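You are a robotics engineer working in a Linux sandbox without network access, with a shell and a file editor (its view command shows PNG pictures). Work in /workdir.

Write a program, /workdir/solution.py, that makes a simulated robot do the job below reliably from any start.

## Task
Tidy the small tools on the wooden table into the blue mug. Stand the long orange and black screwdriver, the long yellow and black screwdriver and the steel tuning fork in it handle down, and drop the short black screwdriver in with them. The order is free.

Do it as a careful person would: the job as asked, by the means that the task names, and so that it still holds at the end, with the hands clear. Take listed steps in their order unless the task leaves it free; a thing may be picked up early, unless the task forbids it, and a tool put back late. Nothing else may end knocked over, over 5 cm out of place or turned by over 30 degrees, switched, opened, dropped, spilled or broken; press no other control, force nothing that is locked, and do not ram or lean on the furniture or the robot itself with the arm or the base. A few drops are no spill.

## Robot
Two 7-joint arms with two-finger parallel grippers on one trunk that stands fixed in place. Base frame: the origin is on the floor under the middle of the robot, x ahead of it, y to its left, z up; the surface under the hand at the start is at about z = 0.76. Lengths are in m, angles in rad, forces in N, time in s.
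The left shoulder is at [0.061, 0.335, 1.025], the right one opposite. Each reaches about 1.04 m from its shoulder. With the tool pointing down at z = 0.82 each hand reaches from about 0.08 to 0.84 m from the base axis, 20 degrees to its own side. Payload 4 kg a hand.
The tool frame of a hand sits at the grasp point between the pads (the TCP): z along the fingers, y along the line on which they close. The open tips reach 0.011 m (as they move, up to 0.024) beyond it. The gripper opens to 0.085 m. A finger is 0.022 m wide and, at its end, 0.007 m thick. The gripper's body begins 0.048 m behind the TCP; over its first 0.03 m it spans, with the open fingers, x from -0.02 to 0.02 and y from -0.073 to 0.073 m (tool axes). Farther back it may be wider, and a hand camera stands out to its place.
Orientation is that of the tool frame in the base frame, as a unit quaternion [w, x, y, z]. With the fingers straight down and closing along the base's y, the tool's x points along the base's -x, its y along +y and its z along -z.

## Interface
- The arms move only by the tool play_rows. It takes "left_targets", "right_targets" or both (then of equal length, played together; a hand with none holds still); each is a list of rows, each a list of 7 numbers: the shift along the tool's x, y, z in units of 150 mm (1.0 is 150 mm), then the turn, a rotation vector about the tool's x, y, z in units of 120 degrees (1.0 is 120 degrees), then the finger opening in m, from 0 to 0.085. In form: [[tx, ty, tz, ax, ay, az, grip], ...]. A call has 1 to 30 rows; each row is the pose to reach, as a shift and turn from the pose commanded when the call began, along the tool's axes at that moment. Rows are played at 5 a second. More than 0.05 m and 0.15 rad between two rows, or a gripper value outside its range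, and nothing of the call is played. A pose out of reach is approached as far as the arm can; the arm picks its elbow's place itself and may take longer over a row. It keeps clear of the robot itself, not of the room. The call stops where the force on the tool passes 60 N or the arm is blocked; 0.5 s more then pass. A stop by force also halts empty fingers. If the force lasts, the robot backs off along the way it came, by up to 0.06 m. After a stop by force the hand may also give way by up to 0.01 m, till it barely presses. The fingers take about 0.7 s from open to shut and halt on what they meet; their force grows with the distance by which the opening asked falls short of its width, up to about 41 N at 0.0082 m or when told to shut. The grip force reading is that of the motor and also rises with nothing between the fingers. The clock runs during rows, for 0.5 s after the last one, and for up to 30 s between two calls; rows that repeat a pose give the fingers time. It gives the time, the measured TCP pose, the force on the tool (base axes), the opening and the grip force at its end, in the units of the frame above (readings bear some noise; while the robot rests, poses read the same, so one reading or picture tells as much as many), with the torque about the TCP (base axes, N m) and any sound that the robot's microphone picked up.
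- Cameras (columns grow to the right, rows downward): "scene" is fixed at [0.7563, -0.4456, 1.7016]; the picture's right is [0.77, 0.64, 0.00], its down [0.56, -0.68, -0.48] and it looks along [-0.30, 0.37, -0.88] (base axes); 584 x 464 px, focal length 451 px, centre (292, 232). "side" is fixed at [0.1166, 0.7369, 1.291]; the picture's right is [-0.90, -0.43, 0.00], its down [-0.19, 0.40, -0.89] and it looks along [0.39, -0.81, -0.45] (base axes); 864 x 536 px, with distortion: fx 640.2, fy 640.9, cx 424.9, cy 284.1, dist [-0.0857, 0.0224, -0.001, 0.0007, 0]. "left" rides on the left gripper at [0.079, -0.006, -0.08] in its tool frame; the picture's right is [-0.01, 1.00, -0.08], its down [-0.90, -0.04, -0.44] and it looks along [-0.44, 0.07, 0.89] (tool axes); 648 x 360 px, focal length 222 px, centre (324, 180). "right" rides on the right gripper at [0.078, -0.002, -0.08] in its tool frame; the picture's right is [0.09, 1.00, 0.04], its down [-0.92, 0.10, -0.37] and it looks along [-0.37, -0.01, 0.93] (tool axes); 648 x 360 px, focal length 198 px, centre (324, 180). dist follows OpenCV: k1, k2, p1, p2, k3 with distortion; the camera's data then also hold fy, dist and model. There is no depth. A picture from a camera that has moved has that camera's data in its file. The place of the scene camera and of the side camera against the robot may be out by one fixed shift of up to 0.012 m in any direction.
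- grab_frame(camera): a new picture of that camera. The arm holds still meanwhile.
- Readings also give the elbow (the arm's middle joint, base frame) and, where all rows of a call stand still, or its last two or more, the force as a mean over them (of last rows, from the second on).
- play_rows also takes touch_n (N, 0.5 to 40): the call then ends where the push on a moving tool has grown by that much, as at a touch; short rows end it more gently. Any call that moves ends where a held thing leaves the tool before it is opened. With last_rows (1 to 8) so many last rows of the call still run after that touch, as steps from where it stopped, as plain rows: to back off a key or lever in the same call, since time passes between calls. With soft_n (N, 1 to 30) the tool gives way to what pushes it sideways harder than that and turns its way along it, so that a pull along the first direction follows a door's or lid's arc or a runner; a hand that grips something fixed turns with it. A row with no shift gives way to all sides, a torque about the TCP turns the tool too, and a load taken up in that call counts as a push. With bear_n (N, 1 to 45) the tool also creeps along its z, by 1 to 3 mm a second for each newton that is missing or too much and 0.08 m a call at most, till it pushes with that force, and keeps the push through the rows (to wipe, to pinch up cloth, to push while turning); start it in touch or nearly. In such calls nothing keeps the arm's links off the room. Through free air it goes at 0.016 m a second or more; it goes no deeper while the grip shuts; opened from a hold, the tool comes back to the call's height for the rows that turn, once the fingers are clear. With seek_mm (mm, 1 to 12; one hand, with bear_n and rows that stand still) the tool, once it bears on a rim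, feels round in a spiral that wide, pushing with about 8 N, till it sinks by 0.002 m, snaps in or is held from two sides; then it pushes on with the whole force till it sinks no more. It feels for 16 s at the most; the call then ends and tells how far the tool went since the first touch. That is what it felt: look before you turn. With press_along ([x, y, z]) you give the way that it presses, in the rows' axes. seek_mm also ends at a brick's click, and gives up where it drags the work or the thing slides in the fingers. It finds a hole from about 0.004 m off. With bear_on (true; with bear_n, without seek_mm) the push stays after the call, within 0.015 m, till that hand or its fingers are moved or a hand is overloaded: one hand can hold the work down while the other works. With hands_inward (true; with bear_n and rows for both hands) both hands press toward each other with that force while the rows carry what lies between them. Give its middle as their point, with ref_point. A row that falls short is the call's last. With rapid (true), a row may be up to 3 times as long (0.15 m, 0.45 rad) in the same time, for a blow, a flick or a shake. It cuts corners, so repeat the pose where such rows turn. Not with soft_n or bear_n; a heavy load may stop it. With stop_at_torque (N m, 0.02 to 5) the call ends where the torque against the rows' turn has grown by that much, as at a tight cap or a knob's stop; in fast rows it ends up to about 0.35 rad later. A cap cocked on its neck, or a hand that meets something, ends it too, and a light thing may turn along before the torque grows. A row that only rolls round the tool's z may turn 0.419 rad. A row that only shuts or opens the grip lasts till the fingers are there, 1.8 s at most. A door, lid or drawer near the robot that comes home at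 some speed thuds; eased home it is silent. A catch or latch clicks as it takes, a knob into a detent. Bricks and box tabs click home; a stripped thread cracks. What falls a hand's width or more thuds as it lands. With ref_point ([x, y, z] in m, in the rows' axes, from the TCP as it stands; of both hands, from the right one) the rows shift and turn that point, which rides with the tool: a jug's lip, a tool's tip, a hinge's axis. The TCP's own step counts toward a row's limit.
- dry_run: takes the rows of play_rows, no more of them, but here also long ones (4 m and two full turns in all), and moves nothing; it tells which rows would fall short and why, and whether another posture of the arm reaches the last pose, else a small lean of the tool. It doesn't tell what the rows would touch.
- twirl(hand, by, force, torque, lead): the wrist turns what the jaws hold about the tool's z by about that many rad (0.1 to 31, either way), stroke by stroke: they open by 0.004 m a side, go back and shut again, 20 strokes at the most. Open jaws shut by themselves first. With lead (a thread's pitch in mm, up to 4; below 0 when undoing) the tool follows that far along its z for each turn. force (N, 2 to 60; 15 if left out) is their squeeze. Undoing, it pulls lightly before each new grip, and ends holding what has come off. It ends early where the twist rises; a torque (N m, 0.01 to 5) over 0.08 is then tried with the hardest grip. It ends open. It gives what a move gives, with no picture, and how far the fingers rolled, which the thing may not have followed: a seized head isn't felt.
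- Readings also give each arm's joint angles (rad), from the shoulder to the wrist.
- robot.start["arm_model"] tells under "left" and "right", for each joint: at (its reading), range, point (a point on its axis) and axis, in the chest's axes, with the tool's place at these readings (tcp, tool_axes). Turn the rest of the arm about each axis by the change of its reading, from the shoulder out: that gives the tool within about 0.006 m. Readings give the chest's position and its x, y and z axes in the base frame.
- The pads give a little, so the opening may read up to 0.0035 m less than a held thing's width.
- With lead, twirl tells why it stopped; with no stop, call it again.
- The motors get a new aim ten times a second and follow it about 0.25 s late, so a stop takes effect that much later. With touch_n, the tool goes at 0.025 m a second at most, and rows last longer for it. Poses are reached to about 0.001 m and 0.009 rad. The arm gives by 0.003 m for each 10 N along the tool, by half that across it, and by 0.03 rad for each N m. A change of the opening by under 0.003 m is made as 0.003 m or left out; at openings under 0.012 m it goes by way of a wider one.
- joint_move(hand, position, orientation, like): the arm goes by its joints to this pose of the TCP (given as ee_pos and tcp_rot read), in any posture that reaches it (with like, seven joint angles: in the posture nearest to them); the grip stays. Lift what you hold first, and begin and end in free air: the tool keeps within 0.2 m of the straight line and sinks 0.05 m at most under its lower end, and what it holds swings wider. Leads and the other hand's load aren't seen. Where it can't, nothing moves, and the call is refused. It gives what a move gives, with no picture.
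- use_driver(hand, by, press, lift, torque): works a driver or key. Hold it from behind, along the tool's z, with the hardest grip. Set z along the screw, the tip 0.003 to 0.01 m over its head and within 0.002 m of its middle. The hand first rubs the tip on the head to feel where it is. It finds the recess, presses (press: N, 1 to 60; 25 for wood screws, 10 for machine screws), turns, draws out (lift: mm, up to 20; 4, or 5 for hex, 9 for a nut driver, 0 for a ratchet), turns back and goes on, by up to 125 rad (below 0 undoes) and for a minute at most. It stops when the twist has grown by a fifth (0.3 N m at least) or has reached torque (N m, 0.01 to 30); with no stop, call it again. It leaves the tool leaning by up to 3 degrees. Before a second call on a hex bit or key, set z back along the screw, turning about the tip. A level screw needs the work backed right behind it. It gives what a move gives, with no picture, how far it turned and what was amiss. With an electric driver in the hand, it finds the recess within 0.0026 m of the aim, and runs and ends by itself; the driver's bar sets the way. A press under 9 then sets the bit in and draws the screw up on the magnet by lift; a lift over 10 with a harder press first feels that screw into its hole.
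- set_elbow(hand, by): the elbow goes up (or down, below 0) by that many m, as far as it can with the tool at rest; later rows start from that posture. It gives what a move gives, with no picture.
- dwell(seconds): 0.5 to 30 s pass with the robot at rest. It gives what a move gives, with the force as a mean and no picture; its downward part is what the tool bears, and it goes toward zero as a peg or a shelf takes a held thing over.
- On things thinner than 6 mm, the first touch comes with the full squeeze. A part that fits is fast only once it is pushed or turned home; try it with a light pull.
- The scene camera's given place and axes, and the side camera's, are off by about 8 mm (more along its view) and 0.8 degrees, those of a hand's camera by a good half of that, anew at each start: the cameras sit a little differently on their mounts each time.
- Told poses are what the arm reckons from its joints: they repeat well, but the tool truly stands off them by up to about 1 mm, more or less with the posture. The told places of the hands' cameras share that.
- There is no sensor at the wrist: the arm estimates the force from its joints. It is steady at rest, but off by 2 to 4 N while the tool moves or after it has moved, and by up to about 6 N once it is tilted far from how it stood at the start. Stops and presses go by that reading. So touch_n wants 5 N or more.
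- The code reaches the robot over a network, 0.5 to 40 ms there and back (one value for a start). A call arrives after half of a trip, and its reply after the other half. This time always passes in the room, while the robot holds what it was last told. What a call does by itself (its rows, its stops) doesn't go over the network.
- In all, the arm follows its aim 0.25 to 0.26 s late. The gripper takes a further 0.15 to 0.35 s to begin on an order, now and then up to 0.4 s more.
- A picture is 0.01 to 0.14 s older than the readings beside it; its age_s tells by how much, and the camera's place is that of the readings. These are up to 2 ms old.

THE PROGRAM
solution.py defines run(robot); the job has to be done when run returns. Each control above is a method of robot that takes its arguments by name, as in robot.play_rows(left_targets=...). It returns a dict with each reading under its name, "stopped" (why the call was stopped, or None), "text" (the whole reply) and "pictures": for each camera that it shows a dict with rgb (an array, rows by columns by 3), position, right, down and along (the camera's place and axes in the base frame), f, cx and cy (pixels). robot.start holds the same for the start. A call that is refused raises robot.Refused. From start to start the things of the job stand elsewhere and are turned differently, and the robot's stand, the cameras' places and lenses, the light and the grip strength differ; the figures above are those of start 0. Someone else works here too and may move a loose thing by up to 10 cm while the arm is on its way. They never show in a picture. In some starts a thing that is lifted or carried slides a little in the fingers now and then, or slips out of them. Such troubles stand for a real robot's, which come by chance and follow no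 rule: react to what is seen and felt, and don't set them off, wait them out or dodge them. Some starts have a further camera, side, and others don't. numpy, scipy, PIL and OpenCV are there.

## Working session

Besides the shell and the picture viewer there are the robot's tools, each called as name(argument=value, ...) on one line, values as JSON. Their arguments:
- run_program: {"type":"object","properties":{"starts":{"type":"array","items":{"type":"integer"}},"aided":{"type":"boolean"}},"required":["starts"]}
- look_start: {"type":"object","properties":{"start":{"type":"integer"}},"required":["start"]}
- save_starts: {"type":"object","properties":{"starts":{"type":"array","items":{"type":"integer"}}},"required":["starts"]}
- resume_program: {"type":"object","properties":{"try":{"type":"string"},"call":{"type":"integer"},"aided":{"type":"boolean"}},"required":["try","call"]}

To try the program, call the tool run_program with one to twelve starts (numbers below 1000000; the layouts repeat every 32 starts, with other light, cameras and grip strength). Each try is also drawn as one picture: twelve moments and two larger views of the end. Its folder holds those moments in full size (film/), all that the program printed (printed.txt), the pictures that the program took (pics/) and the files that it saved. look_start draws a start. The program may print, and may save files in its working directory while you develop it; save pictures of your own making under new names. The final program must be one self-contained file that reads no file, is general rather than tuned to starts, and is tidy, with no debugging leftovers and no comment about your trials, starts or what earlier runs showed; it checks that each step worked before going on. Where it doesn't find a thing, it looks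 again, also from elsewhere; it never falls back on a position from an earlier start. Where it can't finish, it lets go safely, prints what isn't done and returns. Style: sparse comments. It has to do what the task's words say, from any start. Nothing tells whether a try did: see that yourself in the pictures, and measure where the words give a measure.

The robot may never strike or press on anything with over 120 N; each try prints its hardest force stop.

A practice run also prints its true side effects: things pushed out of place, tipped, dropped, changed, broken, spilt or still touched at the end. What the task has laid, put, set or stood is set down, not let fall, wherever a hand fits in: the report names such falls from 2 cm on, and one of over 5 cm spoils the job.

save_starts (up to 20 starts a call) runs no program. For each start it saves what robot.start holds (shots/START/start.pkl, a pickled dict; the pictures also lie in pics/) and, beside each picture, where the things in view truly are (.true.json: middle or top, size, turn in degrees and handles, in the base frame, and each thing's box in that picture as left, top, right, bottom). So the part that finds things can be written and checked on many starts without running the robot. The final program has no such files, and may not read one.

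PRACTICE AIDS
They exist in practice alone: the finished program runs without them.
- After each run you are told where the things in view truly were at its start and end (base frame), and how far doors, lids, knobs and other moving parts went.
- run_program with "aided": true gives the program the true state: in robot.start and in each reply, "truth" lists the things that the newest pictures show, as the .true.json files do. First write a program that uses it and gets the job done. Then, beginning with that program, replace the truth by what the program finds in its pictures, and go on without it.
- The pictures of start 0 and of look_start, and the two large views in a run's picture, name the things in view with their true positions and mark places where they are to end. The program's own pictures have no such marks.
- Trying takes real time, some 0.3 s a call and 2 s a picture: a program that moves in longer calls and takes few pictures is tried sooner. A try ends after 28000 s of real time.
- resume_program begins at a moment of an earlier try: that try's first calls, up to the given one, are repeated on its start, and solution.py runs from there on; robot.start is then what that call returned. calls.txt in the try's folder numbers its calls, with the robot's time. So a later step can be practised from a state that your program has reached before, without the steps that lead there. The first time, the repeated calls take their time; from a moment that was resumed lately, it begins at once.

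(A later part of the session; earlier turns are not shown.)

```bash
cd /workdir && ls runs/023_start12 runs/023_start17; tail -20 runs/023_start12/printed.txt runs/023_start17/printed.txt; cat runs/023_start12/log.txt | cut -c1-200 | tail; cat src/00_head.py src/10_arm.py src/20_view.py
```

```text
runs/023_start12:
calls.txt
film
film.png
log.txt
pics
printed.txt
solution.py
views.pkl

runs/023_start17:
calls.txt
film
film.png
log.txt
pics
printed.txt
solution.py
views.pkl
[16 14s]   candidates orange screwdriver [(0.66, 2.7, 0.28, True)]
[16 14s]   candidates yellow screwdriver [(0.75, 1.7, 0.13, True)]
[16 14s]   candidates short screwdriver [(0.91, 3.2, 0.52, True), (0.27, 0.5, 0.28, True), (0.27, 0.4, 0.27, True), (0.27, 0.5, 0.27, True), (0.28, 3.3, 0.27, True), (0.27, 0.4, 0.26, True)]
"""Stands two long screwdrivers and a tuning fork in the blue mug and adds the short screwdriver."""
import itertools
from collections import Counter, namedtuple
from contextlib import suppress

import cv2
import numpy as np
from scipy import ndimage
from scipy.spatial.distance import cdist
from scipy.spatial.transform import Rotation

HANDS = ("left", "right")
OTHER = {"left": "right", "right": "left"}
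SIDE = {"left": 1, "right": -1}
X, Y, Z = np.eye(3)
OPEN = 0.085
RNG = np.random.default_rng(0)
norm = np.linalg.norm
rad = np.radians


class Setback(Exception):
    """A step did not work."""


def unit(v):
    return v / (norm(v, axis=-1, keepdims=True) + 1e-12)


def dot(a, b):
    return (a * b).sum(-1)


def wrap(angle):
    return (angle + np.pi) % (2 * np.pi) - np.pi


def heading(angle):
    return np.stack([np.cos(angle), np.sin(angle), np.zeros_like(angle)], -1)


def bearing(v):
    return np.arctan2(v[..., 1], v[..., 0])


def level(v):
    return v * [1, 1, 0]


def rot(vector):
    return Rotation.from_rotvec(vector).as_matrix()


def rotvec(matrix):
    return Rotation.from_matrix(matrix).as_rotvec()


def frame(z, x):
    """Axes with the given z, and x as near to the given x as can be."""
    z = unit(z)
    x = unit(x - z * dot(x, z)[..., None])
    return np.stack([x, np.cross(z, x), z], -1)


class Pose(namedtuple("Pose", "p R")):
    def __matmul__(self, other):
        return Pose(self.p + self.R @ other.p, self.R @ other.R)

    def __call__(self, points):
        return self.p + points @ self.R.T

    def inverse(self):
        return Pose(-self.R.T @ self.p, self.R.T)

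    def shifted(self, by):
        return Pose(self.p + by, self.R)

    def turned(self, by, about):
        return Pose(about + rot(by) @ (self.p - about), rot(by) @ self.R)

    def steps_to(self, other, shift, turn):
        way, swing = other.p - self.p, rotvec(self.R.T @ other.R)
        n = max(1, int(np.ceil(max(norm(way) / shift, norm(swing) / turn))))
        return [Pose(self.p + way * k / n, self.R @ rot(swing * k / n)) for k in range(1, n + 1)]

    @property
    def z(self):
        return self.R[:, 2]


STILL = Pose(np.zeros(3), np.eye(3))
# ---------------------------------------------------------------- the robot's shape


def fingertip(gap):
    """How far the fingertips reach beyond the TCP at this opening."""
    return np.sqrt(0.057 ** 2 - (gap / 2 - 0.0055) ** 2) - 0.033


def hand_balls(gap):
    """The hand as balls (x, y, z, radius) in the tool frame; the first PAD_BALLS are the pads."""
    tip, half = fingertip(gap), gap / 2
    pad = [(x, half + 0.0035, tip - 0.004, 0.004) for x in (-0.007, 0, 0.007)]
    pad += [(x, half + r - 0.001, tip - back, r) for x in (-0.005, 0.005)
            for back, r in ((0.011, 0.006), (0.02, 0.007), (0.03, 0.008))]
    knuckle = 0.05 + 0.15 * gap
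    links = [(x, y, z, r) for x in (-0.007, 0.007) for y, z, r in (
        (half + 0.014, tip - 0.045, 0.011), (half + 0.02, tip - 0.058, 0.013),
        ((half + 0.024 + knuckle) / 2, tip / 2 - 0.065, 0.014), (knuckle, -0.073, 0.014),
        (half / 2 + 0.01, tip / 2 - 0.064, 0.015), (0.034, -0.088, 0.018))]
    both = [(x, s * y, z, r) for part in (pad, links) for s in (1, -1) for x, y, z, r in part]
    body = [(0, 0, -0.1, 0.038), (0, 0, -0.135, 0.042), (0, 0, -0.175, 0.048), (0, 0, -0.22, 0.048),
            (0, 0, -0.265, 0.052), (0, 0, -0.31, 0.062), (0.05, 0, -0.12, 0.016), (0.08, 0, -0.099, 0.026)]
    body += [(-0.036, y, z, 0.024) for y in (-0.012, 0.012) for z in (-0.095, -0.12)]
    body += [(x, y, -0.088, 0.02) for x in (-0.016, 0.016) for y in (-0.012, 0.012)]
    body += [(0.064, y, -0.158, 0.023) for y in (-0.029, 0, 0.029)]
    return np.array(both + body)


PAD_BALLS = 18


def turns(axis, angles):
    cross = np.cross(np.eye(3), axis)
    a = np.asarray(angles, float)[..., None, None]
    return np.eye(3) + np.sin(a) * cross + (1 - np.cos(a)) * (cross @ cross)


def joint_step(J, miss):
    step = J @ np.linalg.solve(J.transpose(0, 2, 1) @ J + 1e-4 * np.eye(J.shape[2]), miss[..., None])
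    return np.clip(step[..., 0], -0.2, 0.2)


class Arm:
    """Kinematics for many postures at once."""

    def __init__(self, model, chest):
        self.low, self.high = np.array(model["range"]).T
        self.axes = unit(np.array(model["axis"]) @ chest.R.T)
        self.points = chest(np.array(model["point"]))
        self.tool = chest @ Pose(np.array(model["tcp"]), rot(rotvec(np.array(model["tool_axes"]).T)))
        p, R, self.points, self.axes = (a[0] for a in self.forward(-np.array([model["at"]])))
        self.tool = Pose(p, R)
        self.shoulder = np.append(self.points[0, :2], self.points[1, 2])
        self.upper, self.fore, self.reach = np.diff([*self.points[1::2, 2], p[2]])

    def forward(self, q):
        R, t = np.eye(3), np.zeros((len(q), 3))
        points, axes = np.empty((2, len(q), 7, 3))
        for j in range(7):
            points[:, j], axes[:, j] = R @ self.points[j] + t, R @ self.axes[j]
            R = R @ turns(self.axes[j], q[:, j])
            t = points[:, j] - R @ self.points[j]
        return R @ self.tool.p + t, R @ self.tool.R, points, axes

    def pose(self, q):
        p, R = self.forward(q[None])[:2]
        return Pose(p[0], R[0])

    def slack(self, q):
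        return np.minimum(q - self.low, self.high - q)

    def within_reach(self, pose):
        return 0.26 < norm(pose.p - self.reach * pose.z - self.shoulder) < self.upper + self.fore - 0.001

    def postures(self, pose):
        """Postures that reach the pose, with the elbow all round the line from shoulder to wrist."""
        span = pose.p - self.reach * pose.z - self.shoulder
        along = (self.upper ** 2 - self.fore ** 2 + span @ span) / (2 * norm(span))
        swing, first, last = np.array(list(itertools.product(rad(range(-100, 101, 20)), (1, -1), (1, -1)))).T
        elbow = (along * Z + np.sqrt(self.upper ** 2 - along ** 2) * heading(swing)) @ frame(span, Z).T
        R, q = np.eye(3), []
        for link, sign in ((elbow, first), (span - elbow, 1), (pose.z, last)):
            d = (unit(link)[..., None, :] @ R)[:, 0]
            q += [np.arctan2(sign * d[:, 1], sign * d[:, 0]), sign * np.arccos(np.clip(d[:, 2], -1, 1))]
            R = R @ turns(Z, q[-2]) @ turns(Y, q[-1])
        q.append(wrap(bearing(pose.R[:, 0] @ R) - bearing(self.tool.R[:, 0])))
        q = np.transpose(q) * np.sign(self.axes.sum(1))
        q, fine = self.follow(q, pose)
        return q[fine]

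    def follow(self, q, pose):
        """The nearest postures that reach the pose, and which of them got there."""
        for _ in range(4):
            p, R, points, axes = self.forward(q)
            miss = np.hstack([pose.p - p, 0.3 * rotvec(pose.R @ R.transpose(0, 2, 1))])
            q = q + joint_step(np.concatenate([np.cross(axes, p[:, None] - points), 0.3 * axes], 2), miss)
        return q, (norm(miss, axis=1) < 0.001) & (self.slack(q).min(1) > 0.1)

    def steer(self, q, point, places):
        """The nearest postures that bring a point of the tool to the places, however the tool is turned."""
        for _ in range(8):
            p, R, points, axes = self.forward(q)
            at = p + R @ point
            q = q + joint_step(np.cross(axes, at[:, None] - points), places - at)
        return q

    def strain(self, q):
        """How awkward each posture is: near a joint's end, or with a low elbow."""
        elbow = self.forward(q)[2][:, 3]
        return 8 * (np.maximum(0, 0.5 - self.slack(q)) ** 2).sum(1) + 3 * np.maximum(0, 1.25 - elbow[:, 2])

    def balls(self, q, hand):
        """Centres and radii of the hand's balls, followed by the ARM_BALLS of the arm."""
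        p, R, points, _ = self.forward(q)
        elbow, wrist = points[:, 3, None], (p - self.reach * R[:, :, 2])[:, None]
        fore = elbow + (wrist - elbow) * np.linspace(0.8, 0, 5)[:, None]
        upper = elbow + (self.shoulder - elbow) * np.linspace(0.17, 1, 6)[:, None]
        centres = np.concatenate([p[:, None] + hand[:, :3] @ R.transpose(0, 2, 1), fore, upper], 1)
        return centres, np.r_[hand[:, 3], [0.055] * 4, 0.07, [0.06] * 5, 0.07]


ARM_BALLS = 11
# ---------------------------------------------------------------- pictures

WOOD, BLACK, STEEL, ORANGE, YELLOW, BLUE, PLAIN = range(7)


def blur(image, sigma):
    return cv2.GaussianBlur(image.astype(np.float32), (0, 0), sigma)


def ramp(value, zero, one):
    return np.clip((value - zero) / (one - zero), 0, 1)


def sample(image, uv):
    flat = uv.reshape(-1, 2)
    grid = np.zeros((len(flat) // 1024 + 1, 1024, 2), np.float32)
    grid.reshape(-1, 2)[:len(flat)] = flat
    values = cv2.remap(image, grid, None, cv2.INTER_LINEAR).reshape(-1, *image.shape[2:])
    return values[:len(flat)].reshape(uv.shape[:-1] + image.shape[2:])


class View:
    """One picture with its camera; clear is 0 where the robot is in the way."""

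    def __init__(self, camera, picture, robot_balls, offset):
        self.camera, self.robot_balls = camera, robot_balls
        self.rgb = np.ascontiguousarray(picture["rgb"], np.uint8)
        self.f = np.array([picture["f"], picture.get("fy") or picture["f"]], np.float32)
        self.middle = np.array([picture["cx"], picture["cy"]], np.float32) - 0.5
        if picture.get("dist") is not None:
            lens = np.vstack([np.c_[np.diag(self.f), self.middle], Z])
            self.rgb = cv2.undistort(self.rgb, lens, np.array(picture["dist"], float))
        axes = np.column_stack([picture[key] for key in ("right", "down", "along")])
        self.told = Pose(np.array(picture["position"], float), rot(rotvec(axes)))
        smooth = blur(self.rgb, 0.5)
        self.log = np.log(smooth + 10)
        gy, gx = np.gradient(smooth, axis=(0, 1)) / (blur(self.rgb, 3) + 25)
        size = np.sqrt(dot(gx, gx) + dot(gy, gy)) + 1e-6
        fine = np.dstack([dot(gx, gx) - dot(gy, gy), 2 * dot(gx, gy)]) / (size * (size + 0.3))[..., None]
        self.edges = (1.6 * blur(fine, 2.5), np.float32(fine))
        self.correct(offset)

    def correct(self, offset):
        self.pose = self.told @ offset
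        rays, hidden = self.rays(2), False
        for *centre, radius in self.robot_balls:
            centre, radius = np.float32(centre - self.pose.p), radius * 1.05 + 0.001
            if norm(centre) > radius + 0.02:
                hidden = hidden | (rays @ centre > np.sqrt(centre @ centre - radius ** 2))
        self.clear = cv2.resize(np.float32(~hidden), self.rgb.shape[1::-1])
        self.clear[[0, 1, -2, -1]] = self.clear[:, [0, 1, -2, -1]] = 0

    def sight(self, uv):
        flat = (uv - self.middle) / self.f
        return unit(np.concatenate([flat, np.ones_like(flat[..., :1])], -1))

    def rays(self, step):
        v, u = np.mgrid[:self.rgb.shape[0]:step, :self.rgb.shape[1]:step] + (step - 1) / 2
        return np.float32(self.sight(np.dstack([u, v])) @ self.pose.R.T)

    def project(self, points):
        local = np.float32((points.reshape(-1, 3) - self.pose.p) @ self.pose.R)
        uv = local[:, :2] * (self.f / np.maximum(local[:, 2:], 1e-3)) + self.middle
        return uv.reshape(*points.shape[:-1], 2)

    def at(self, image, points):
        return sample(image, self.project(points))

    def wood_samples(self):
        points = plane((0.4, 0.75), (-0.25, 0.3), 0.76, 0.01)
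        colours = self.at(self.log, points)[self.at(self.clear, points) > 0.99]
        return colours[(colours[:, 0] > colours[:, 2] + 0.25) & (colours[:, 0] > 3.9)]

    def sort_colours(self, wood):
        """Rates each pixel from 0 to 1 for each kind of surface, against this camera's colour of the wood."""
        shade = (np.exp(self.log[..., 1:2]) - 10) / (np.exp(wood[1]) - 10)
        red, _, blue = cv2.split(blur(self.log - np.log(shade * (np.exp(wood) - 10) + 10), 0.5))
        light = self.log.max(2) - wood[0]
        bare = ramp(np.hypot(1.4 * red, blue), 0.2, 0.12) * ramp(light, -0.95, -0.65)
        weight = bare[..., None] + 1e-3
        around = cv2.blur(bare[..., None] * self.log + 1e-3 * wood, (25, 25)) / cv2.blur(weight, (25, 25))[..., None]
        odd = self.log - around
        blues = ramp(blue - red, 0.65, 0.95)
        steel = np.maximum(ramp(odd[..., 2] - odd[..., 0], 0.1, 0.3), ramp(abs(odd[..., 0]), 0.15, 0.45))
        glare = cv2.morphologyEx(self.log.min(2), cv2.MORPH_OPEN, np.ones((15, 15), np.uint8))
        steel *= 1 - ramp(glare - wood[2], 0.1, 0.2) * ramp(self.log.min(2) - glare, 0.2, 0.08)
        black = ramp(light - np.clip(blue - red, -0.5, 0.25), -0.75, -1.25) * (1 - blues)
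        orange = ramp(red, 0.12, 0.28) * ramp(light, -1.4, -0.9)
        yellow = ramp(blue, -0.2, -0.4) * ramp(red, 0.2, 0.08) * ramp(light, -1.0, -0.5)
        self.kinds = np.float32(np.dstack([bare, black, steel, orange, yellow, blues, 1 - steel]))
        self.kinds *= self.clear[..., None]


def skew_lines(a, da, b, db):
    """The gap between two lines of sight, and how far along each they pass."""
    across = np.cross(da, db)
    size = norm(across, axis=-1) + 1e-9
    return (dot(b - a, across) / size, dot(np.cross(b - a, db), across) / size ** 2,
            dot(np.cross(b - a, da), across) / size ** 2)


def shared_features(views):
    """Rows of (view, view, sight, sight, tolerance) for the spots that two pictures share."""
    sift = cv2.SIFT_create(1500, 3, 0.015, 10, 1.6, enable_precise_upscale=True)
    found, rows = [], [np.empty((0, 9))]
    for index, view in enumerate(views):
        grey = np.uint8(255 * (cv2.cvtColor(view.rgb, cv2.COLOR_RGB2GRAY) / 255) ** 0.7)
        spots, marks = sift.detectAndCompute(grey, np.uint8(blur(view.clear, 2) > 0.99))
        if len(spots) > 10:
            slop = (0.2 + 0.04 * np.array([spot.size for spot in spots])) / view.f[0]
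            found.append((index, view.told, view.sight(np.array([spot.pt for spot in spots])),
                          np.sqrt(marks / marks.sum(1, keepdims=True)), slop))
    for (i, a, sight_a, marks_a, slop_a), (j, b, sight_b, marks_b, slop_b) in itertools.combinations(found, 2):
        if norm(a.p - b.p) < 0.05:
            continue
        likeness = marks_a @ marks_b.T
        mate = likeness.argmax(1)
        second, best = np.partition(likeness, -2, 1)[:, -2:].T
        gap, far_a, far_b = skew_lines(a.p, sight_a @ a.R.T, b.p, sight_b[mate] @ b.R.T)
        good = ((likeness.argmax(0)[mate] == np.arange(len(mate))) & (1 - best < 0.75 * (1 - second))
                & (abs(gap) < 0.012 + 0.015 * (far_a + far_b))
                & (np.minimum(far_a, far_b) > 0.16) & (np.maximum(far_a, far_b) < 2.5))
        tolerance = np.hypot(far_a * slop_a, far_b * slop_b[mate])
        rows.append(np.c_[np.tile([i, j], (len(mate), 1)), sight_a, sight_b[mate], tolerance][good])
    return np.vstack(rows)


def calibrate(views):
    """How each camera truly sits against its told place, from the spots that the pictures share."""
    cameras = sorted({view.camera for view in views})
    owner = [cameras.index(view.camera) for view in views]
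    spread = np.array([np.repeat((0.004, 0.008) if camera in HANDS else (0.012, 0.015), 3) for camera in cameras])
    places, axes = (np.array(part) for part in zip(*(view.told for view in views)))
    rows = shared_features(views)
    i, j = rows[:, :2].T.astype(int)

    def misses(x):
        offset = (x.reshape(-1, 6) * spread)[owner]
        p, R = places + dot(axes, offset[:, None, :3]), axes @ rot(offset[:, 3:])
        return skew_lines(p[i], dot(R[i], rows[:, None, 2:5]), p[j], dot(R[j], rows[:, None, 5:8]))[0] / rows[:, 8]

    x = np.zeros(spread.size)
    for width in (8, 4, 2, 1.5, 1.5, 1.5, 1.5, 1.5):
        miss = misses(x)
        J = np.array([(misses(x + 1e-3 * e) - miss) / 1e-3 for e in np.eye(len(x))])
        weighted = J / (1 + (miss / width) ** 2) ** 1.5
        x -= np.linalg.solve(weighted @ J.T + np.eye(len(x)), weighted @ miss + x)
    return {camera: Pose(o[:3], rot(o[3:])) for camera, o in zip(cameras, x.reshape(-1, 6) * spread)}


def plane(x, y, z, step):
    """A grid of points over the ranges x and y."""
    gx, gy = np.meshgrid(np.arange(*x, step), np.arange(*y, step), indexing="ij")
    return np.dstack([gx, gy, np.full_like(gx, z)])


def table_height(views):
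    """The height at which the wood's grain agrees best among the pictures."""
    heights, agreement = np.arange(0.735, 0.786, 0.001), []
    layers = []
    for view in views:
        grey = view.log[..., :2].mean(2)
        grain = np.clip(blur(grey, 0.6) - blur(grey, 3), -0.05, 0.05)
        layers.append(grain * ramp(blur(view.kinds[..., WOOD], 3), 0.9, 1))
    for z in heights:
        points = plane((0.25, 0.85), (-0.4, 0.4), z, 0.004)
        grains = np.array([view.at(layer, points) for view, layer in zip(views, layers)])
        agreement.append((grains.sum(0) ** 2).sum() - (grains ** 2).sum())
    weight = ramp(np.array(agreement), 0.9 * max(agreement), max(agreement))
    return float(heights @ weight / weight.sum())tail: option used in invalid context -- 2
```

```bash
cd /workdir && cat src/30_shapes.py src/40_room.py
```

```text
# ---------------------------------------------------------------- the things


class Shape:
    """A thing in its own frame: the origin at its butt, z along it; lying on the table, x is up.

    rods: (from, to, y, radius from, radius to, kind); ends: (middle, y, radius, signed depth);
    rings: (place, radius, half the visible arc in degrees); rest, droop: how its axis lies on a table.
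    """

    def __init__(self, name, rods, ends, rings, rest=0.0, droop=0.0):
        self.name, self.ends, self.rings, self.rest, self.droop = name, ends, rings, rest, droop
        self.length = max(rod[1] for rod in rods)
        stations = []
        for part, (start, stop, y, first, last, kind) in enumerate(rods):
            count = int(np.ceil((stop - start) / 0.007))
            stations += [(0, y, start + (stop - start) * t, first + (last - first) * t, kind, part)
                         for t in (np.arange(count) + 0.5) / count]
        stations = np.array(stations)
        self.balls, (self.kinds, self.parts) = stations[:, :4], stations[:, 4:].T.astype(int)

    def outline(self, eye):
        """Points and normals of the edges seen from the eye, and the spots of the surface that face it."""
        facing = unit(level(eye))
        across = np.cross(Z, facing)
        middles, radii = self.balls[:, :3], self.balls[:, 3:]
        points = [middles + radii * across, middles - radii * across]
        normals = [np.tile(across, (2 * len(radii), 1))]
        for place, y, radius, depth in self.ends:
            onward = np.sign(depth) * unit(np.cross(eye - place * Z, across))
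            ways = heading(rad(np.linspace(-55, 55, 8 if radius > 0.005 else 3)))[:, :2] @ [onward, across]
            points.append([0, y, place] + ways * [radius, radius, abs(depth)])
            normals.append(unit(ways / [radius, radius, abs(depth)]))
        for place, radius, arc in self.rings:
            ways = heading(rad(np.linspace(-arc, arc, 2 + int(radius * arc * 7))))[:, :2] @ [facing, across]
            points.append(place * Z + radius * ways)
            normals.append(unit(np.cross(np.cross(Z, ways), eye - points[-1])))
        return np.vstack(points), np.vstack(normals), middles + radii * facing

    def placed(self, pose):
        return np.c_[pose(self.balls[:, :3]), self.balls[:, 3]]

    def middle(self, pose):
        return pose(Z * self.length / 2)

    def lying(self, middle, way, table):
        way = unit(level(way))
        butt = level(middle - way * self.length / 2) + Z * (table + self.rest)
        return Pose(butt, frame(way - Z * self.droop, Z))


def long_driver(name, colour, length):
    rods = [(0.008, 0.017, 0, 0.0158, 0.0168, colour), (0.017, 0.055, 0, 0.0167, 0.0162, BLACK),
            (0.055, 0.08, 0, 0.0162, 0.013, BLACK), (0.08, 0.1, 0, 0.0133, 0.014, colour),
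            (0.106, length, 0, 0.0028, 0.0028, STEEL)]
    ends = [(0.012, 0, 0.0165, -0.012), (0.097, 0, 0.014, 0.008), (length - 0.004, 0, 0.003, 0.004)]
    return Shape(name, rods, ends, [(0.017, 0.0165, 55), (0.08, 0.013, 55)], 0.0172, 0.054)


MUG_RADIUS, MUG_BORE, MUG_HEIGHT, MUG_FLOOR = 0.039, 0.0345, 0.095, 0.006
MUG = Shape("mug", [(0.006, 0.091, 0, MUG_RADIUS - 0.0025, MUG_RADIUS - 0.0005, BLUE)], [],
            [(0.002, MUG_RADIUS - 0.003, 70), (MUG_HEIGHT - 0.0005, MUG_RADIUS - 0.0005, 176)])
ORANGE_DRIVER = long_driver("orange screwdriver", ORANGE, 0.205)
YELLOW_DRIVER = long_driver("yellow screwdriver", YELLOW, 0.215)
STUBBY = Shape("short screwdriver",
               [(0.007, 0.028, 0, 0.0175, 0.017, BLACK), (0.028, 0.049, 0, 0.0163, 0.0122, BLACK),
                (0.053, 0.094, 0, 0.0028, 0.0028, STEEL)],
               [(0.009, 0, 0.018, -0.009), (0.048, 0, 0.0135, 0.004), (0.09, 0, 0.003, 0.004)], [], 0.0183, 0.105)
FORK = Shape("tuning fork",
             [(0, 0.04, 0, 0.003, 0.003, STEEL)] + [(0.04, 0.122, y, 0.0032, 0.0032, STEEL) for y in (-0.007, 0.007)],
             [(0.001, 0, 0.003, -0.001)] + [(s, y, 0.003, depth) for y in (-0.007, 0.007)
                                            for s, depth in ((0.041, -0.001), (0.121, 0.001))], [], 0.003)
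LONG = (ORANGE_DRIVER, YELLOW_DRIVER)
TOOLS = (*LONG, STUBBY, FORK)

Fit = namedtuple("Fit", "pose quality seen")


def behind_mug(eye, points, mug):
    """Whether the mug's wall stands between the eye and each point."""
    start, way = points - mug, eye - points
    a, b = dot(level(way), way), dot(level(start), way)
    room = b * b - a * (dot(level(start), start) - MUG_RADIUS ** 2)
    t = (-b + np.sqrt(np.maximum(room, 0)) * np.array([[-1], [1]])) / a
    return (room > 0) & ((t > 0) & (t < 1) & (start[:, 2] + t * way[:, 2] < MUG_HEIGHT + 0.003)).any(0)


def screen(mug, balls):
    """A test of which points the mug or the balls hide from an eye."""
    def hidden(eye, points):
        rays, centres = unit(points - eye), balls[:, :3] - eye
        along = rays @ centres.T
        hit = (dot(centres, centres) - along ** 2 < balls[:, 3] ** 2) & (along < norm(points - eye, axis=1)[:, None])
        return hit.any(1) | (mug is not None and behind_mug(eye, points, mug))
    return hidden


def likeness(shape, views, pose, shifts, spins, fine, hidden):
    """How well the pictures show the shape at each small move from the pose, and how much of it they see."""
    total, seen = np.zeros(len(shifts)), 0.0
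    for view in views:
        points, normals, spots = shape.outline(pose.inverse()(view.pose.p))
        local, n = np.vstack([points, spots]), len(points)
        weight = view.at(view.clear, pose(local)) / len(local)
        weight *= min(1.0, view.f[0] / norm(view.pose.p - shape.middle(pose)) / 1000) ** 2
        if hidden:
            weight *= ~hidden(view.pose.p, pose(local))
        if not weight.any():
            continue
        angle = 2 * bearing(view.project(pose(points + 1e-3 * normals)) - view.project(pose(points)))
        uv = view.project(pose(local @ spins.transpose(0, 2, 1) + shifts[:, None]))
        total += 2 * dot(sample(view.edges[fine], uv[:, :n]), heading(angle)[:, :2]) @ weight[:n]
        total += sample(view.kinds, uv[:, n:])[:, np.arange(len(spots)), shape.kinds] @ weight[n:]
        seen += weight.sum()
    return total / (seen + 1e-6), seen


def fit(shape, views, guess, spread, pivot=None, hidden=None, penalty=None, crowd=150):
    """The pose near the guess that the pictures show; spread: three shifts and three turns in its own axes."""
    pivot = Z * (shape.length / 2 if pivot is None else pivot)

    def moves(x):
        spins = rot(x[:, 3:] * spread[3:])
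        return x[:, :3] * spread[:3] + pivot - spins @ pivot, spins

    best, root = np.zeros((1, 6)), np.eye(6)
    for turn in range(13):
        x = np.vstack([best, best.mean(0) + RNG.normal(size=(crowd * (3 if turn < 2 else 1), 6)) @ root.T])
        shifts, spins = moves(x)
        pose = guess @ Pose(shifts[0], spins[0])
        quality, seen = likeness(shape, views, pose, (shifts - shifts[0]) @ spins[0], spins[0].T @ spins,
                                 turn > 3, hidden)
        score = quality - 0.003 * dot(x, x)
        if penalty:
            score -= penalty(guess(shifts), guess.R @ spins)
        order = np.argsort(-score)[:crowd // 7]
        best = x[order]
        root = np.linalg.cholesky(0.25 * root @ root.T + 0.9 * np.cov(best.T))
    return Fit(guess @ Pose(shifts[order[0]], spins[order[0]]), quality[order[0]], seen)


def evidence(found):
    return (found.quality - 0.35) * np.sqrt(found.seen)


def best_of(fits):
    return max(filter(None, fits), key=evidence, default=None)


def fit_lying(shape, views, guess, hidden):
    spread = [0.0004, 0.005, 0.005, 0.012 / shape.length, 0.003, 0]
    first = fit(shape, views, guess, spread, None, hidden)
    # A tool's shadow looks much like the tool, so try to both sides as well.
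    tip = first.pose(Z * shape.length)
    sides = [first.pose.turned(Z * sign * 0.02 / shape.length, tip) for sign in (1, -1)]
    return best_of([first] + [fit(shape, views, side, spread, None, hidden) for side in sides if first.quality < 0.7])


def fit_mug(views, place, hidden=None):
    return fit(MUG, views, STILL.shifted(place), [0.004, 0.004, 0.0004, 0, 0, 0], None, hidden)


def consensus(views, points, mug=None):
    """The mean rating of the points over the pictures that see them, and the weight of those."""
    flat = points.reshape(-1, 3)
    total, weights = 0, 1e-3
    for view in views:
        offset = view.pose.p - flat
        weight = np.minimum(1, (view.f[0] / 1000) ** 2 * abs(offset[:, 2]) / norm(offset, axis=1) ** 3)
        if mug is not None:
            weight *= ~behind_mug(view.pose.p, flat, mug)
        uv = view.project(flat)
        total, weights = total + weight[:, None] * sample(view.kinds, uv), weights + weight * sample(view.clear, uv)
    return np.float32(total / weights[:, None]).reshape(*points.shape[:-1], -1), weights.reshape(points.shape[:-1])


def peaks(scores, places, count, apart):
    """The indices of the best few scores at distinct places."""
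    scores = scores.copy()
    while count and scores.size and scores.max() > 0:
        best, count = scores.argmax(), count - 1
        yield best
        scores[(norm(places - places[best], axis=1) < apart) | (scores < 0.35 * scores[best])] = 0
# ---------------------------------------------------------------- the table and what is on it

AREA = ((0.08, 1.14), (-0.62, 0.62))


class Table:
    """The table top; its frame's x points from the robot to the wall."""

    def __init__(self, views):
        self.z = table_height(views)
        grid = plane((0.05, 1.25), (-0.8, 1.0), self.z, 0.005)
        kinds, seen = consensus(views, grid)
        patches, _ = ndimage.label(ndimage.binary_opening((kinds[..., WOOD] > 0.6) & (seen > 0.1), iterations=3))
        if not patches.any():
            raise Setback("the table was not found")
        top = patches == np.bincount(patches[patches > 0]).argmax()
        rise = np.gradient(kinds[..., WOOD], axis=0) * (ndimage.binary_dilation(top, iterations=8) & (seen > 0.1))
        options = []
        for yaw in rad(np.arange(-25, 25, 0.25)):
            depth = grid @ heading(yaw)
            profile, marks = np.histogram(depth, 700, (0, 1.4), weights=rise)
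            profile = ndimage.gaussian_filter1d(profile, 2)
            front, back = (profile * (abs(marks[1:] - edge) < 0.05) for edge in np.percentile(depth[top], [0.5, 99.5]))
            options.append((front.max() - back.min(), yaw, marks[front.argmax()], marks[back.argmin()]))
        _, yaw, near, far = max(options)
        self.axes = turns(Z, yaw)[:, :2]
        right, left = np.percentile(grid[top] @ self.axes[:, 1], [0.3, 99.7])
        self.low, self.high = np.array([near, right]), np.array([far, left + 0.3])

    def inside(self, points):
        """How far the points lie within the table's edges."""
        flat = points @ self.axes
        return np.minimum(flat - self.low, self.high - flat).min(-1)

    def inward(self, points, margin):
        """The shift that takes the points that far from the edges over which a thing could fall."""
        return np.maximum(0, self.low + margin - points @ self.axes) @ self.axes.T


def find_mug(views, table):
    feet = plane(*AREA, table.z, 0.005).reshape(-1, 3)
    feet = feet[table.inside(feet) > 0]
    contrast, seen = 0, 0.5
    for view in views:
        facing = unit(level(view.pose.p - feet))
        across = np.cross(Z, facing)
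        wall = [feet + MUG_RADIUS * (np.cos(a) * facing + np.sin(a) * across) + Z * z
                for a in (-0.8, 0, 0.8) for z in (0.015, 0.08)]
        beside = [feet + 0.05 * (Z + across), feet + 0.05 * (Z - across), feet + Z * MUG_HEIGHT, feet + 0.05 * facing]
        uv = view.project(np.array(wall + beside))
        blue, weight = sample(view.kinds[..., BLUE], uv), sample(view.clear, uv).min(0)
        contrast, seen = contrast + weight * (blue[:6].mean(0) - blue[6:].mean(0)), seen + weight
    fits = [fit_mug(views, feet[i]) for i in peaks(contrast / seen - 0.25, feet, 3, 0.015)]
    return max(fits, key=lambda found: found.quality * min(1, found.seen / 0.3), default=None)


def handle_balls(mug, way):
    bow = np.array([(0.048, 0.078), (0.063, 0.072), (0.072, 0.058), (0.07, 0.041), (0.061, 0.028), (0.047, 0.021)])
    return np.c_[mug + bow @ [way, Z], np.full(len(bow), 0.01)]


def find_handle(views, mug):
    ways = heading(rad(np.arange(0, 360, 4)))
    kinds = consensus(views, np.array([handle_balls(mug, way)[:, :3] for way in ways]))[0]
    rating = (kinds[..., BLUE] - 0.5 * kinds[..., WOOD]).mean(1)
    return ways[ndimage.gaussian_filter1d(rating, 1, mode="wrap").argmax()]


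def ball_gaps(points, balls):
    """The distance from each point to the nearest of the balls."""
    flat = points.reshape(-1, 3)
    return (cdist(flat, balls[:, :3]) - balls[:, 3]).min(1, initial=1.0).reshape(points.shape[:-1])


def find_tool(shape, views, table, mug, others, hint=None):
    """Searches the table top for a tool that lies clear of the mug and the others."""
    taken = np.vstack([others, MUG.placed(STILL.shifted(mug))])
    step = 0.002
    grid = plane(*AREA, table.z, step)
    on_table, near = table.inside(grid) > 0.003, table.inside(grid) > -0.25 * shape.length
    layers, seen = {}, np.zeros(near.shape)
    for thick in set(shape.balls[:, 3] > 0.01):
        place = shape.balls[(shape.balls[:, 3] > 0.01) == thick, 2].mean()
        layers[thick] = np.zeros((*on_table.shape, PLAIN + 1), np.float32)
        layers[thick][near], seen[near] = consensus(views, grid[near] + Z * (shape.rest - shape.droop * place), mug)
        layers[thick][~on_table, BLACK:STEEL + 1] *= 0.25
    main, thin = layers[shape is not FORK], layers[False]
    around = np.where(table.inside(grid) > 0.012, np.maximum(thin[..., PLAIN], thin[..., WOOD] * (shape is not FORK)), 0.7)
    likely = ((main[..., shape.kinds[0]] > 0.3) & (blur(around, 8) > 0.2))[::2, ::2]
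    seeds, odds = grid[::2, ::2][likely], ramp(seen[::2, ::2][likely], -0.05, 0.3)
    odds *= ball_gaps(seeds, taken) > 0.002
    if hint is not None:
        odds *= 1 + ramp(norm(level(seeds - hint), axis=1), 0.3, 0.15)
    groups = [(shape.balls[shape.parts == part, 1:3], layers[ball[3] > 0.01][..., kind])
              for part, (ball, kind) in dict(zip(shape.parts, zip(shape.balls, shape.kinds))).items()]
    rim = abs(shape.balls[:, 1]) + 1.2 * shape.balls[:, 3] + 0.009
    groups += [(np.c_[sign * rim, shape.balls[:, 2]][::2], around) for sign in (1, -1)]
    groups += [(np.array([[0, -0.012], [0, shape.length + 0.012]]), around)]
    lead, ways = groups[0][0][:, 1].mean(), heading(rad(np.arange(0, 360, 3)))
    scores = np.outer(odds, np.ones(len(ways)))
    for spots, rating in groups:
        offsets = (spots[:, 1:] - lead) * ways[:, None] + spots[:, :1] * np.cross(Z, ways)[:, None]
        uv = np.float32((seeds - grid[0, 0])[:, None, None, 1::-1] / step) + np.float32(offsets[..., 1::-1] / step)
        scores *= 0.1 + 0.9 * sample(blur(rating, 0.7), uv).mean(2)
    middles = (seeds[:, None] + ways * (shape.length / 2 - lead)).reshape(-1, 3)
    ways, scores = np.tile(ways, (len(seeds), 1)), scores.ravel() * (table.inside(middles) > 0.004)

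    def fits_in(pose):
        return (ball_gaps(shape.placed(pose)[:, :3], taken) > 0.002).mean() > 0.8

    guesses = ((shape.lying(middles[i], ways[i], table.z), scores[i])
               for i in peaks(scores, np.c_[middles, 0.03 * ways], 30, 0.02))
    fits = [(fit_lying(shape, views, guess, screen(mug, others)), score)
            for guess, score in itertools.islice((pair for pair in guesses if fits_in(pair[0])), 6)]
    note('  candidates', shape.name, [(round(f.quality, 2), round(f.seen, 1), round(s, 2), fits_in(f.pose)) for f, s in fits])  #D
    return max(((found, score) for found, score in fits if fits_in(found.pose)),
               key=lambda pair: pair[0].quality * pair[1] ** 0.1, default=[None])[0]


class Clutter:
    """What else stands on the table: the space over it through which no picture shows bare wood."""

    STEP, HEIGHT, SLAB = 0.01, 0.17, 0.02

    def __init__(self, views, table, mug, known):
        base = plane((0.05, 1.2), (-0.75, 0.9), table.z + self.STEP / 2, self.STEP)
        kinds, raised = (consensus(views, base + Z * z, mug)[0] for z in (0, 0.055))
        covered = (kinds[..., WOOD] < 0.35) & (table.inside(base) > 0.012) & (ball_gaps(base, known) > 0.012)
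        covered = ndimage.binary_closing(covered & (norm(level(base - mug), axis=2) > 0.075))
        lumps, count = ndimage.label(ndimage.binary_opening(covered, np.ones((3, 3))))
        self.flat, self.tall, self.block = np.zeros((3, *lumps.shape), bool)
        for lump in (lumps == label for label in range(1, count + 1)):
            area = lump.sum() * self.STEP ** 2
            corner = lump & (base @ table.axes[:, 0] > table.high[0] - 0.26) & (base[..., 1] > 0.1)
            if corner.sum() * self.STEP ** 2 > 0.012:
                # Little is seen behind and beyond a box at the wall, so that counts as taken.
                self.block |= ndimage.binary_erosion(corner, iterations=4).cumsum(0).cumsum(1) > 0
                self.tall |= ndimage.binary_dilation(self.block, iterations=8)
            elif 0.015 < area < 0.06 and kinds[lump, BLACK].mean() > 0.7:
                self.flat |= lump
                continue
            if area > 0.01 or kinds[lump, YELLOW].mean() > 0.15:
                brass = ndimage.binary_dilation(lump, iterations=14) & (raised[..., ORANGE:YELLOW + 1].sum(2) > 0.4)
                self.tall |= ndimage.binary_dilation(lump | brass & (raised[..., WOOD] < 0.2), iterations=4)
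        self.table, self.cells = table, base[:, :, None] + Z * np.arange(0, self.HEIGHT, self.STEP)[:, None]
        self.wood, self.seen = np.zeros((2, *self.cells[self.tall].shape[:2]))
        self.wood[norm(level(self.cells[self.tall] - mug), axis=2) < 0.06] = 9
        self.carve(views, known)

    def carve(self, views, known):
        cells = self.cells[self.tall]
        self.wood[ball_gaps(cells, known) < 0.012] = 9
        for view in views:
            uv, eye = view.project(cells), view.pose.p
            landing = eye + (cells - eye) * (eye[2] - self.table.z) / np.maximum(eye[2] - cells[..., 2:], 1e-3)
            bare = sample(cv2.erode(blur(view.kinds[..., WOOD], 1), None), uv) ** 2
            self.wood += bare * (self.table.inside(landing) > 0)
            self.seen += sample(view.clear, uv) * (self.table.inside(landing) > 0)
        solid = np.zeros((*self.tall.shape, 45), bool)
        solid[self.tall, :cells.shape[1]] = self.wood < np.clip(0.2 * self.seen, 0.5, 1.1)
        solid[self.block, :cells.shape[1]] = True
        solid[self.flat, :round(self.SLAB / self.STEP)] = True
        lumps, _ = ndimage.label(solid)
        solid &= np.isin(lumps, lumps[..., :2]) & (np.bincount(lumps.ravel()) > 30)[lumps]
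        solid[0, 0, 0] = True
        self.room = ndimage.distance_transform_edt(~solid, self.STEP)

    def gaps(self, points):
        index = np.moveaxis((points - self.cells[0, 0, 0]) / self.STEP, -1, 0)
        return ndimage.map_coordinates(self.room, index, order=1, mode="nearest") - 0.7 * self.STEP
```

```bash
cd /workdir && cat src/50_body.py
```

```text
# ---------------------------------------------------------------- moving


class Body:
    """The robot's readings and plain moves."""

    def __init__(self, robot):
        self.robot, self.state = robot, robot.start
        chest = Pose(np.array(self.state["chest position"]), rot(rotvec(np.array(self.state["chest axes"]).T)))
        self.arms = {hand: Arm(self.state["arm_model"][hand], chest) for hand in HANDS}
        self.gap = dict.fromkeys(HANDS, OPEN)
        self.offsets, self.woods = {}, {}

    def pose(self, hand):
        axes = Rotation.from_quat(np.roll(self.state[hand + "_tcp_rot"], -1)).as_matrix()
        return Pose(np.array(self.state[hand + "_ee_pos"], float), axes)

    def joints(self, hand):
        return np.array(self.state[hand + "_joint angles"], float)

    def width(self, hand):
        return float(np.clip(self.state[hand + "_width"], 0, OPEN))

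    def balls(self, hand):
        shape = hand_balls(self.width(hand))
        centres, radii = self.arms[hand].balls(self.joints(hand)[None], shape)
        return np.c_[np.vstack([self.pose(hand)(shape[:, :3]), centres[0, -ARM_BALLS:]]), radii]

    def view(self, camera, picture=None):
        picture = picture or self.robot.grab_frame(camera=camera)["pictures"][camera]
        view = View(camera, picture, np.vstack([self.balls(hand) for hand in HANDS]), self.offsets.get(camera, STILL))
        if self.woods:
            view.sort_colours(self.woods[camera])
        return view

    def tune_cameras(self, views):
        """Learns from the pictures how each camera sits and how it shows the wood."""
        self.offsets = calibrate(views)
        for camera in self.offsets:
            self.woods[camera] = np.median(np.vstack([v.wood_samples() for v in views if v.camera == camera]), 0)
        for view in views:
            view.correct(self.offsets[view.camera])
            view.sort_colours(self.woods[view.camera])

    def play(self, paths, **options):
        """Takes each hand through its poses; gives the reason if the robot stopped short."""
        for first in range(0, min(map(len, paths.values())), 30):
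            rows = {}
            for hand, path in paths.items():
                steps = (self.pose(hand).inverse() @ pose for pose in path[first:first + 30])
                rows[hand + "_targets"] = [np.r_[p / 0.15, rotvec(R) / rad(120), self.gap[hand]].tolist()
                                           for p, R in steps]
            self.state = self.robot.play_rows(**rows, **options)
            if self.state["stopped"]:
                return self.state["stopped"]
        return None

    def move(self, hand, *poses, step=0.02):
        legs = zip((self.pose(hand), *poses), poses)
        stopped = self.play({hand: [pose for a, b in legs for pose in a.steps_to(b, step, min(0.1, 5 * step))]})
        if stopped or norm(self.pose(hand).p - poses[-1].p) > 0.008:
            raise Setback(stopped or "the arm fell short")

    def feel(self, hand, pose, force=5, step=0.004):
        """Moves gently toward the pose; tells whether something was met on the way."""
        return bool(self.play({hand: self.pose(hand).steps_to(pose, step, 0.03)}, touch_n=force))

    def grip(self, hand, gap):
        self.gap[hand] = float(np.clip(gap, 0, OPEN))
        self.play({hand: [self.pose(hand)] * 2})

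    def joint_move(self, hand, q):
        p, R = self.arms[hand].pose(q)
        try:
            self.state = self.robot.joint_move(hand=hand, position=p.tolist(), like=q.tolist(),
                                               orientation=np.roll(Rotation.from_matrix(R).as_quat(), 1).tolist())
        except self.robot.Refused:
            start = self.joints(hand)
            way = np.linspace(start, q, 2 + int(abs(q - start).sum() / 0.1))[1:]
            self.move(hand, *map(self.arms[hand].pose, way), step=0.04)
        if self.state["stopped"]:
            raise Setback(self.state["stopped"])


LEVERS = np.array([0.8, 0.8, 0.55, 0.55, 0.3, 0.35, 0.15])
BRUSH = np.array([0, 0, 0, 0.003])
PACE = np.array([1, 1, 1, 1, 0.6, 0.6, 0.35])


def effort(a, b):
    return norm((a - b) * PACE, axis=-1)


class Space:
    """Where everything is, and which ways the arms can take among it."""

    def __init__(self, body, table, mug, handle):
        self.body, self.table, self.mug, self.handle = body, table, mug, handle
        self.lying, self.standing, self.held, self.clutter = {}, {}, {}, None
        self.trunk = np.array([(-0.05, 0, z, 0.04) for z in np.arange(0.75, 1.8, 0.05)]
                              + [(*arm.shoulder[:2], z, 0.06) for arm in body.arms.values() for z in (0.8, 0.87, 0.94)])

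    def things(self, skip=None):
        tools = [shape.placed(pose) for shape, pose in {**self.lying, **self.standing}.items() if shape is not skip]
        return np.vstack([handle_balls(self.mug, self.handle), *tools])

    def screen(self, shape):
        """What may hide the shape from a camera."""
        held = [tool.placed(self.body.pose(hand) @ hold) for hand, (tool, hold) in self.held.items() if tool is not shape]
        return screen(None if shape is MUG else self.mug, np.vstack([self.things(shape), *held]))

    def gaps(self, points, skip=None):
        """The distance from each point to the nearest thing other than the table top and the robot."""
        flat, off = points @ self.table.axes, points - self.mug
        out, over = norm(off[..., :2], axis=-1) - MUG_RADIUS, off[..., 2] - MUG_HEIGHT
        return np.min([self.table.high[0] - flat[..., 0], flat[..., 1] - self.table.low[1] + 0.35,
                       np.where((out > 0) & (over > 0), np.hypot(out, over), np.maximum(out, over)),
                       ball_gaps(points, self.things(skip)), self.clutter.gaps(points)], 0)

    def hand_room(self, poses, shape, skip=None):
        """The least room round the hand alone at these poses; its pads may touch the table."""
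        centres = np.array([pose(shape[:, :3]) for pose in poses])
        above = centres[:, PAD_BALLS:, 2] - self.table.z - shape[PAD_BALLS:, 3]
        return min(above.min(), (self.gaps(centres, skip) - shape[:, 3]).min())

    def room(self, hand, q, shape, others, skip=None):
        """The least room round the whole arm in each posture; others: the balls of the other arm."""
        centres, radii = self.body.arms[hand].balls(q, shape)
        gaps = np.minimum(self.gaps(centres, skip), centres[..., 2] - self.table.z + 0.03 * (radii < 0.009))
        gaps = np.minimum(gaps, ball_gaps(centres, others) - 0.02) - radii
        gaps[:, -ARM_BALLS:] -= 0.02
        trunk = ball_gaps(centres[:, :-4], self.trunk) - radii[:-4] - 0.02
        own = norm(centres[:, :-ARM_BALLS, None] - centres[:, None, -6:], axis=3) - radii[:-ARM_BALLS, None] - 0.08
        return np.min([gaps.min(1), trunk.min(1), own.min((1, 2)), 0.3 + centres[..., 0].min(1)], 0)

    def chains(self, hand, poses, shape, others, skip=None):
        """Postures from which the hand can go straight through the poses: first and last postures, and a cost."""
        arm, nothing = self.body.arms[hand], (np.empty((0, 7)), np.empty((0, 7)), np.empty(0))
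        path = [poses[0]] + [pose for a, b in zip(poses, poses[1:]) for pose in a.steps_to(b, 0.02, 0.1)]
        if not all(map(arm.within_reach, poses)) or self.hand_room(path, shape, skip) < 0:
            return nothing
        first = q = arm.postures(path[0])
        cost = np.zeros(len(q))
        for pose in path[:-1:2] + path[-1:]:
            if not len(q):
                return nothing
            q, fine = arm.follow(q, pose)
            room = self.room(hand, q, shape, others, skip)
            cost = np.maximum(cost, arm.strain(q) + 2 * ramp(room, 0.015, 0) ** 2)
            first, q, cost = (a[fine & (room >= 0)] for a in (first, q, cost))
        return first, q, cost

    def load(self, hand):
        return [shape.placed(hold) for shape, hold in [self.held[hand]]] if hand in self.held else []

    def can_slide(self, hand, pose):
        """Whether the hand and its load can go straight to a pose nearby."""
        body = self.body
        shape, q = np.vstack([hand_balls(body.width(hand)), *self.load(hand)]) - BRUSH, body.joints(hand)[None]
        for step in body.pose(hand).steps_to(pose, 0.01, 0.05):
            q = body.arms[hand].follow(q, step)[0]
            if min(body.arms[hand].slack(q).min(), self.hand_room([step], shape)) < 0:
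                return False
        return body.arms[hand].within_reach(pose)

    def low_routes(self, hand, goal):
        """Routes that keep the load low, first those from which it would fall most harmlessly."""
        arm, start, (shape, hold) = self.body.arms[hand], self.body.joints(hand), self.held[hand]
        ends = [arm.pose(q)(shape.middle(hold)) for q in (start, goal)]

        def arc(bulge, count):
            return np.linspace(*ends, count) + np.outer(np.sin(np.linspace(0, np.pi, count)), bulge)

        def risk(bulge):
            places = arc(bulge, 12)
            below = level(places) + Z * (self.table.z + 0.01)
            hazard = (ramp(self.clutter.gaps(below), 0.1, 0) + ramp(norm(below - self.mug, axis=1), 0.15, 0.05)
                      + (norm(self.table.inward(below, 0.25), axis=1) / 0.15) ** 2)
            return ((0.5 + hazard) * (places[:, 2] - self.table.z)).mean() + 0.15 * norm(bulge)

        count = 3 + int(abs((goal - start) * PACE).max() / 0.45)
        sideways = np.linspace(-0.14, 0.14, 5)
        for bulge in sorted(itertools.product(sideways, sideways, (0.01, 0.06, 0.12)), key=risk):
            q = arm.steer(np.linspace(start, goal, count), shape.middle(hold), arc(bulge, count))
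            if arm.slack(q[1:]).min() > 0.1:
                yield list(q)

    def route(self, hand, goal, detours):
        """Postures that lead to the goal clear of everything; a load stays low and over the table."""
        arm, start, others = self.body.arms[hand], self.body.joints(hand), self.body.balls(OTHER[hand])
        shape = np.vstack([hand_balls(self.body.width(hand)), *self.load(hand)])

        def room(q):
            p, R = arm.forward(q)[:2]
            spots = p[:, None] + shape[:, :3] @ R.transpose(0, 2, 1)
            least = np.minimum(self.room(hand, q, shape, others), (spots[..., 2] - shape[:, 3]).min(1) - self.table.z)
            if hand in self.held:
                load = p + R @ self.held[hand][0].middle(self.held[hand][1])
                least = np.min([least, 0.4 * self.table.inside(load), self.table.z + 0.36 - load[:, 2]], 0)
            return least, spots[:, ::6]

        at_ends, end_spots = room(np.array([start, goal]))

        def free(q):
            least, spots = room(q)
            away = norm(spots[:, None] - end_spots, axis=3).max(2)
            return least > np.minimum(0.025, (at_ends - 0.002 + 0.12 * away).min(1))

        def joined(a, b):
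            q = np.linspace(a, b, 3 + int(norm((b - a) * LEVERS) / 0.012))
            return free(q[2::5]).all() and free(q).all()

        def shortened(path):
            if len(path) < 3:
                return path
            last = next((k for k in range(len(path) - 1, 1, -1) if joined(path[0], path[k])), 1)
            return path[:1] + shortened(path[last:])

        for path in itertools.chain(self.low_routes(hand, goal) if hand in self.held else [], [[start, goal]]):
            if free(np.array(path)).all() and all(map(joined, path, path[1:])):
                if hand in self.held: note('  route', len(path), [((arm.pose(q)(self.held[hand][0].middle(self.held[hand][1])) - Z * self.table.z) * 100).round().astype(int).tolist() for q in path])  #D
                return path[1:]
        if not detours:
            return None
        note('  DETOUR', hand, hand in self.held)  #D
        trees = [[start]], [[goal]]
        for width in np.repeat([0.15, 0.3, 0.5, 0.8], 2):
            vias = start + (goal - start) * RNG.uniform(size=(60, 1)) + width * RNG.normal(size=(60, 7)) / PACE
            vias = np.clip(vias, arm.low + 0.12, arm.high - 0.12)
            vias = vias[free(vias)]
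            for via in vias[np.argsort(effort(start, vias) + effort(vias, goal))][:30]:
                nearest = [min(tree, key=lambda path: effort(path[-1], via)) for tree in trees]
                links = [joined(path[-1], via) for path in nearest]
                if all(links):
                    return shortened(nearest[0] + [via] + nearest[1][::-1])[1:]
                if any(links):
                    trees[links.index(True)].append(nearest[links.index(True)] + [via])
        return None

    def travel(self, hand, goals, costs):
        """Takes the arm to the handiest of the goal postures."""
        body = self.body
        for _ in range(3):
            order = np.argsort(costs + 0.5 * effort(body.joints(hand), goals))[:7:3]
            routes = (self.route(hand, goal, detours) for detours in (False, True) for goal in goals[order])
            path = next(filter(None, routes), None)
            if path is None:
                break
            steps = [q for a, b in zip([body.joints(hand), *path], path)
                     for q in np.linspace(a, b, 2 + int(abs((b - a) * PACE).max() / 0.55))[1:]]
            for q in steps:
                body.joint_move(hand, q)
                if effort(body.joints(hand), q) > 0.15:
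                    break
            if q is steps[-1]:
                return
        raise Setback("no clear way for the arm")
```

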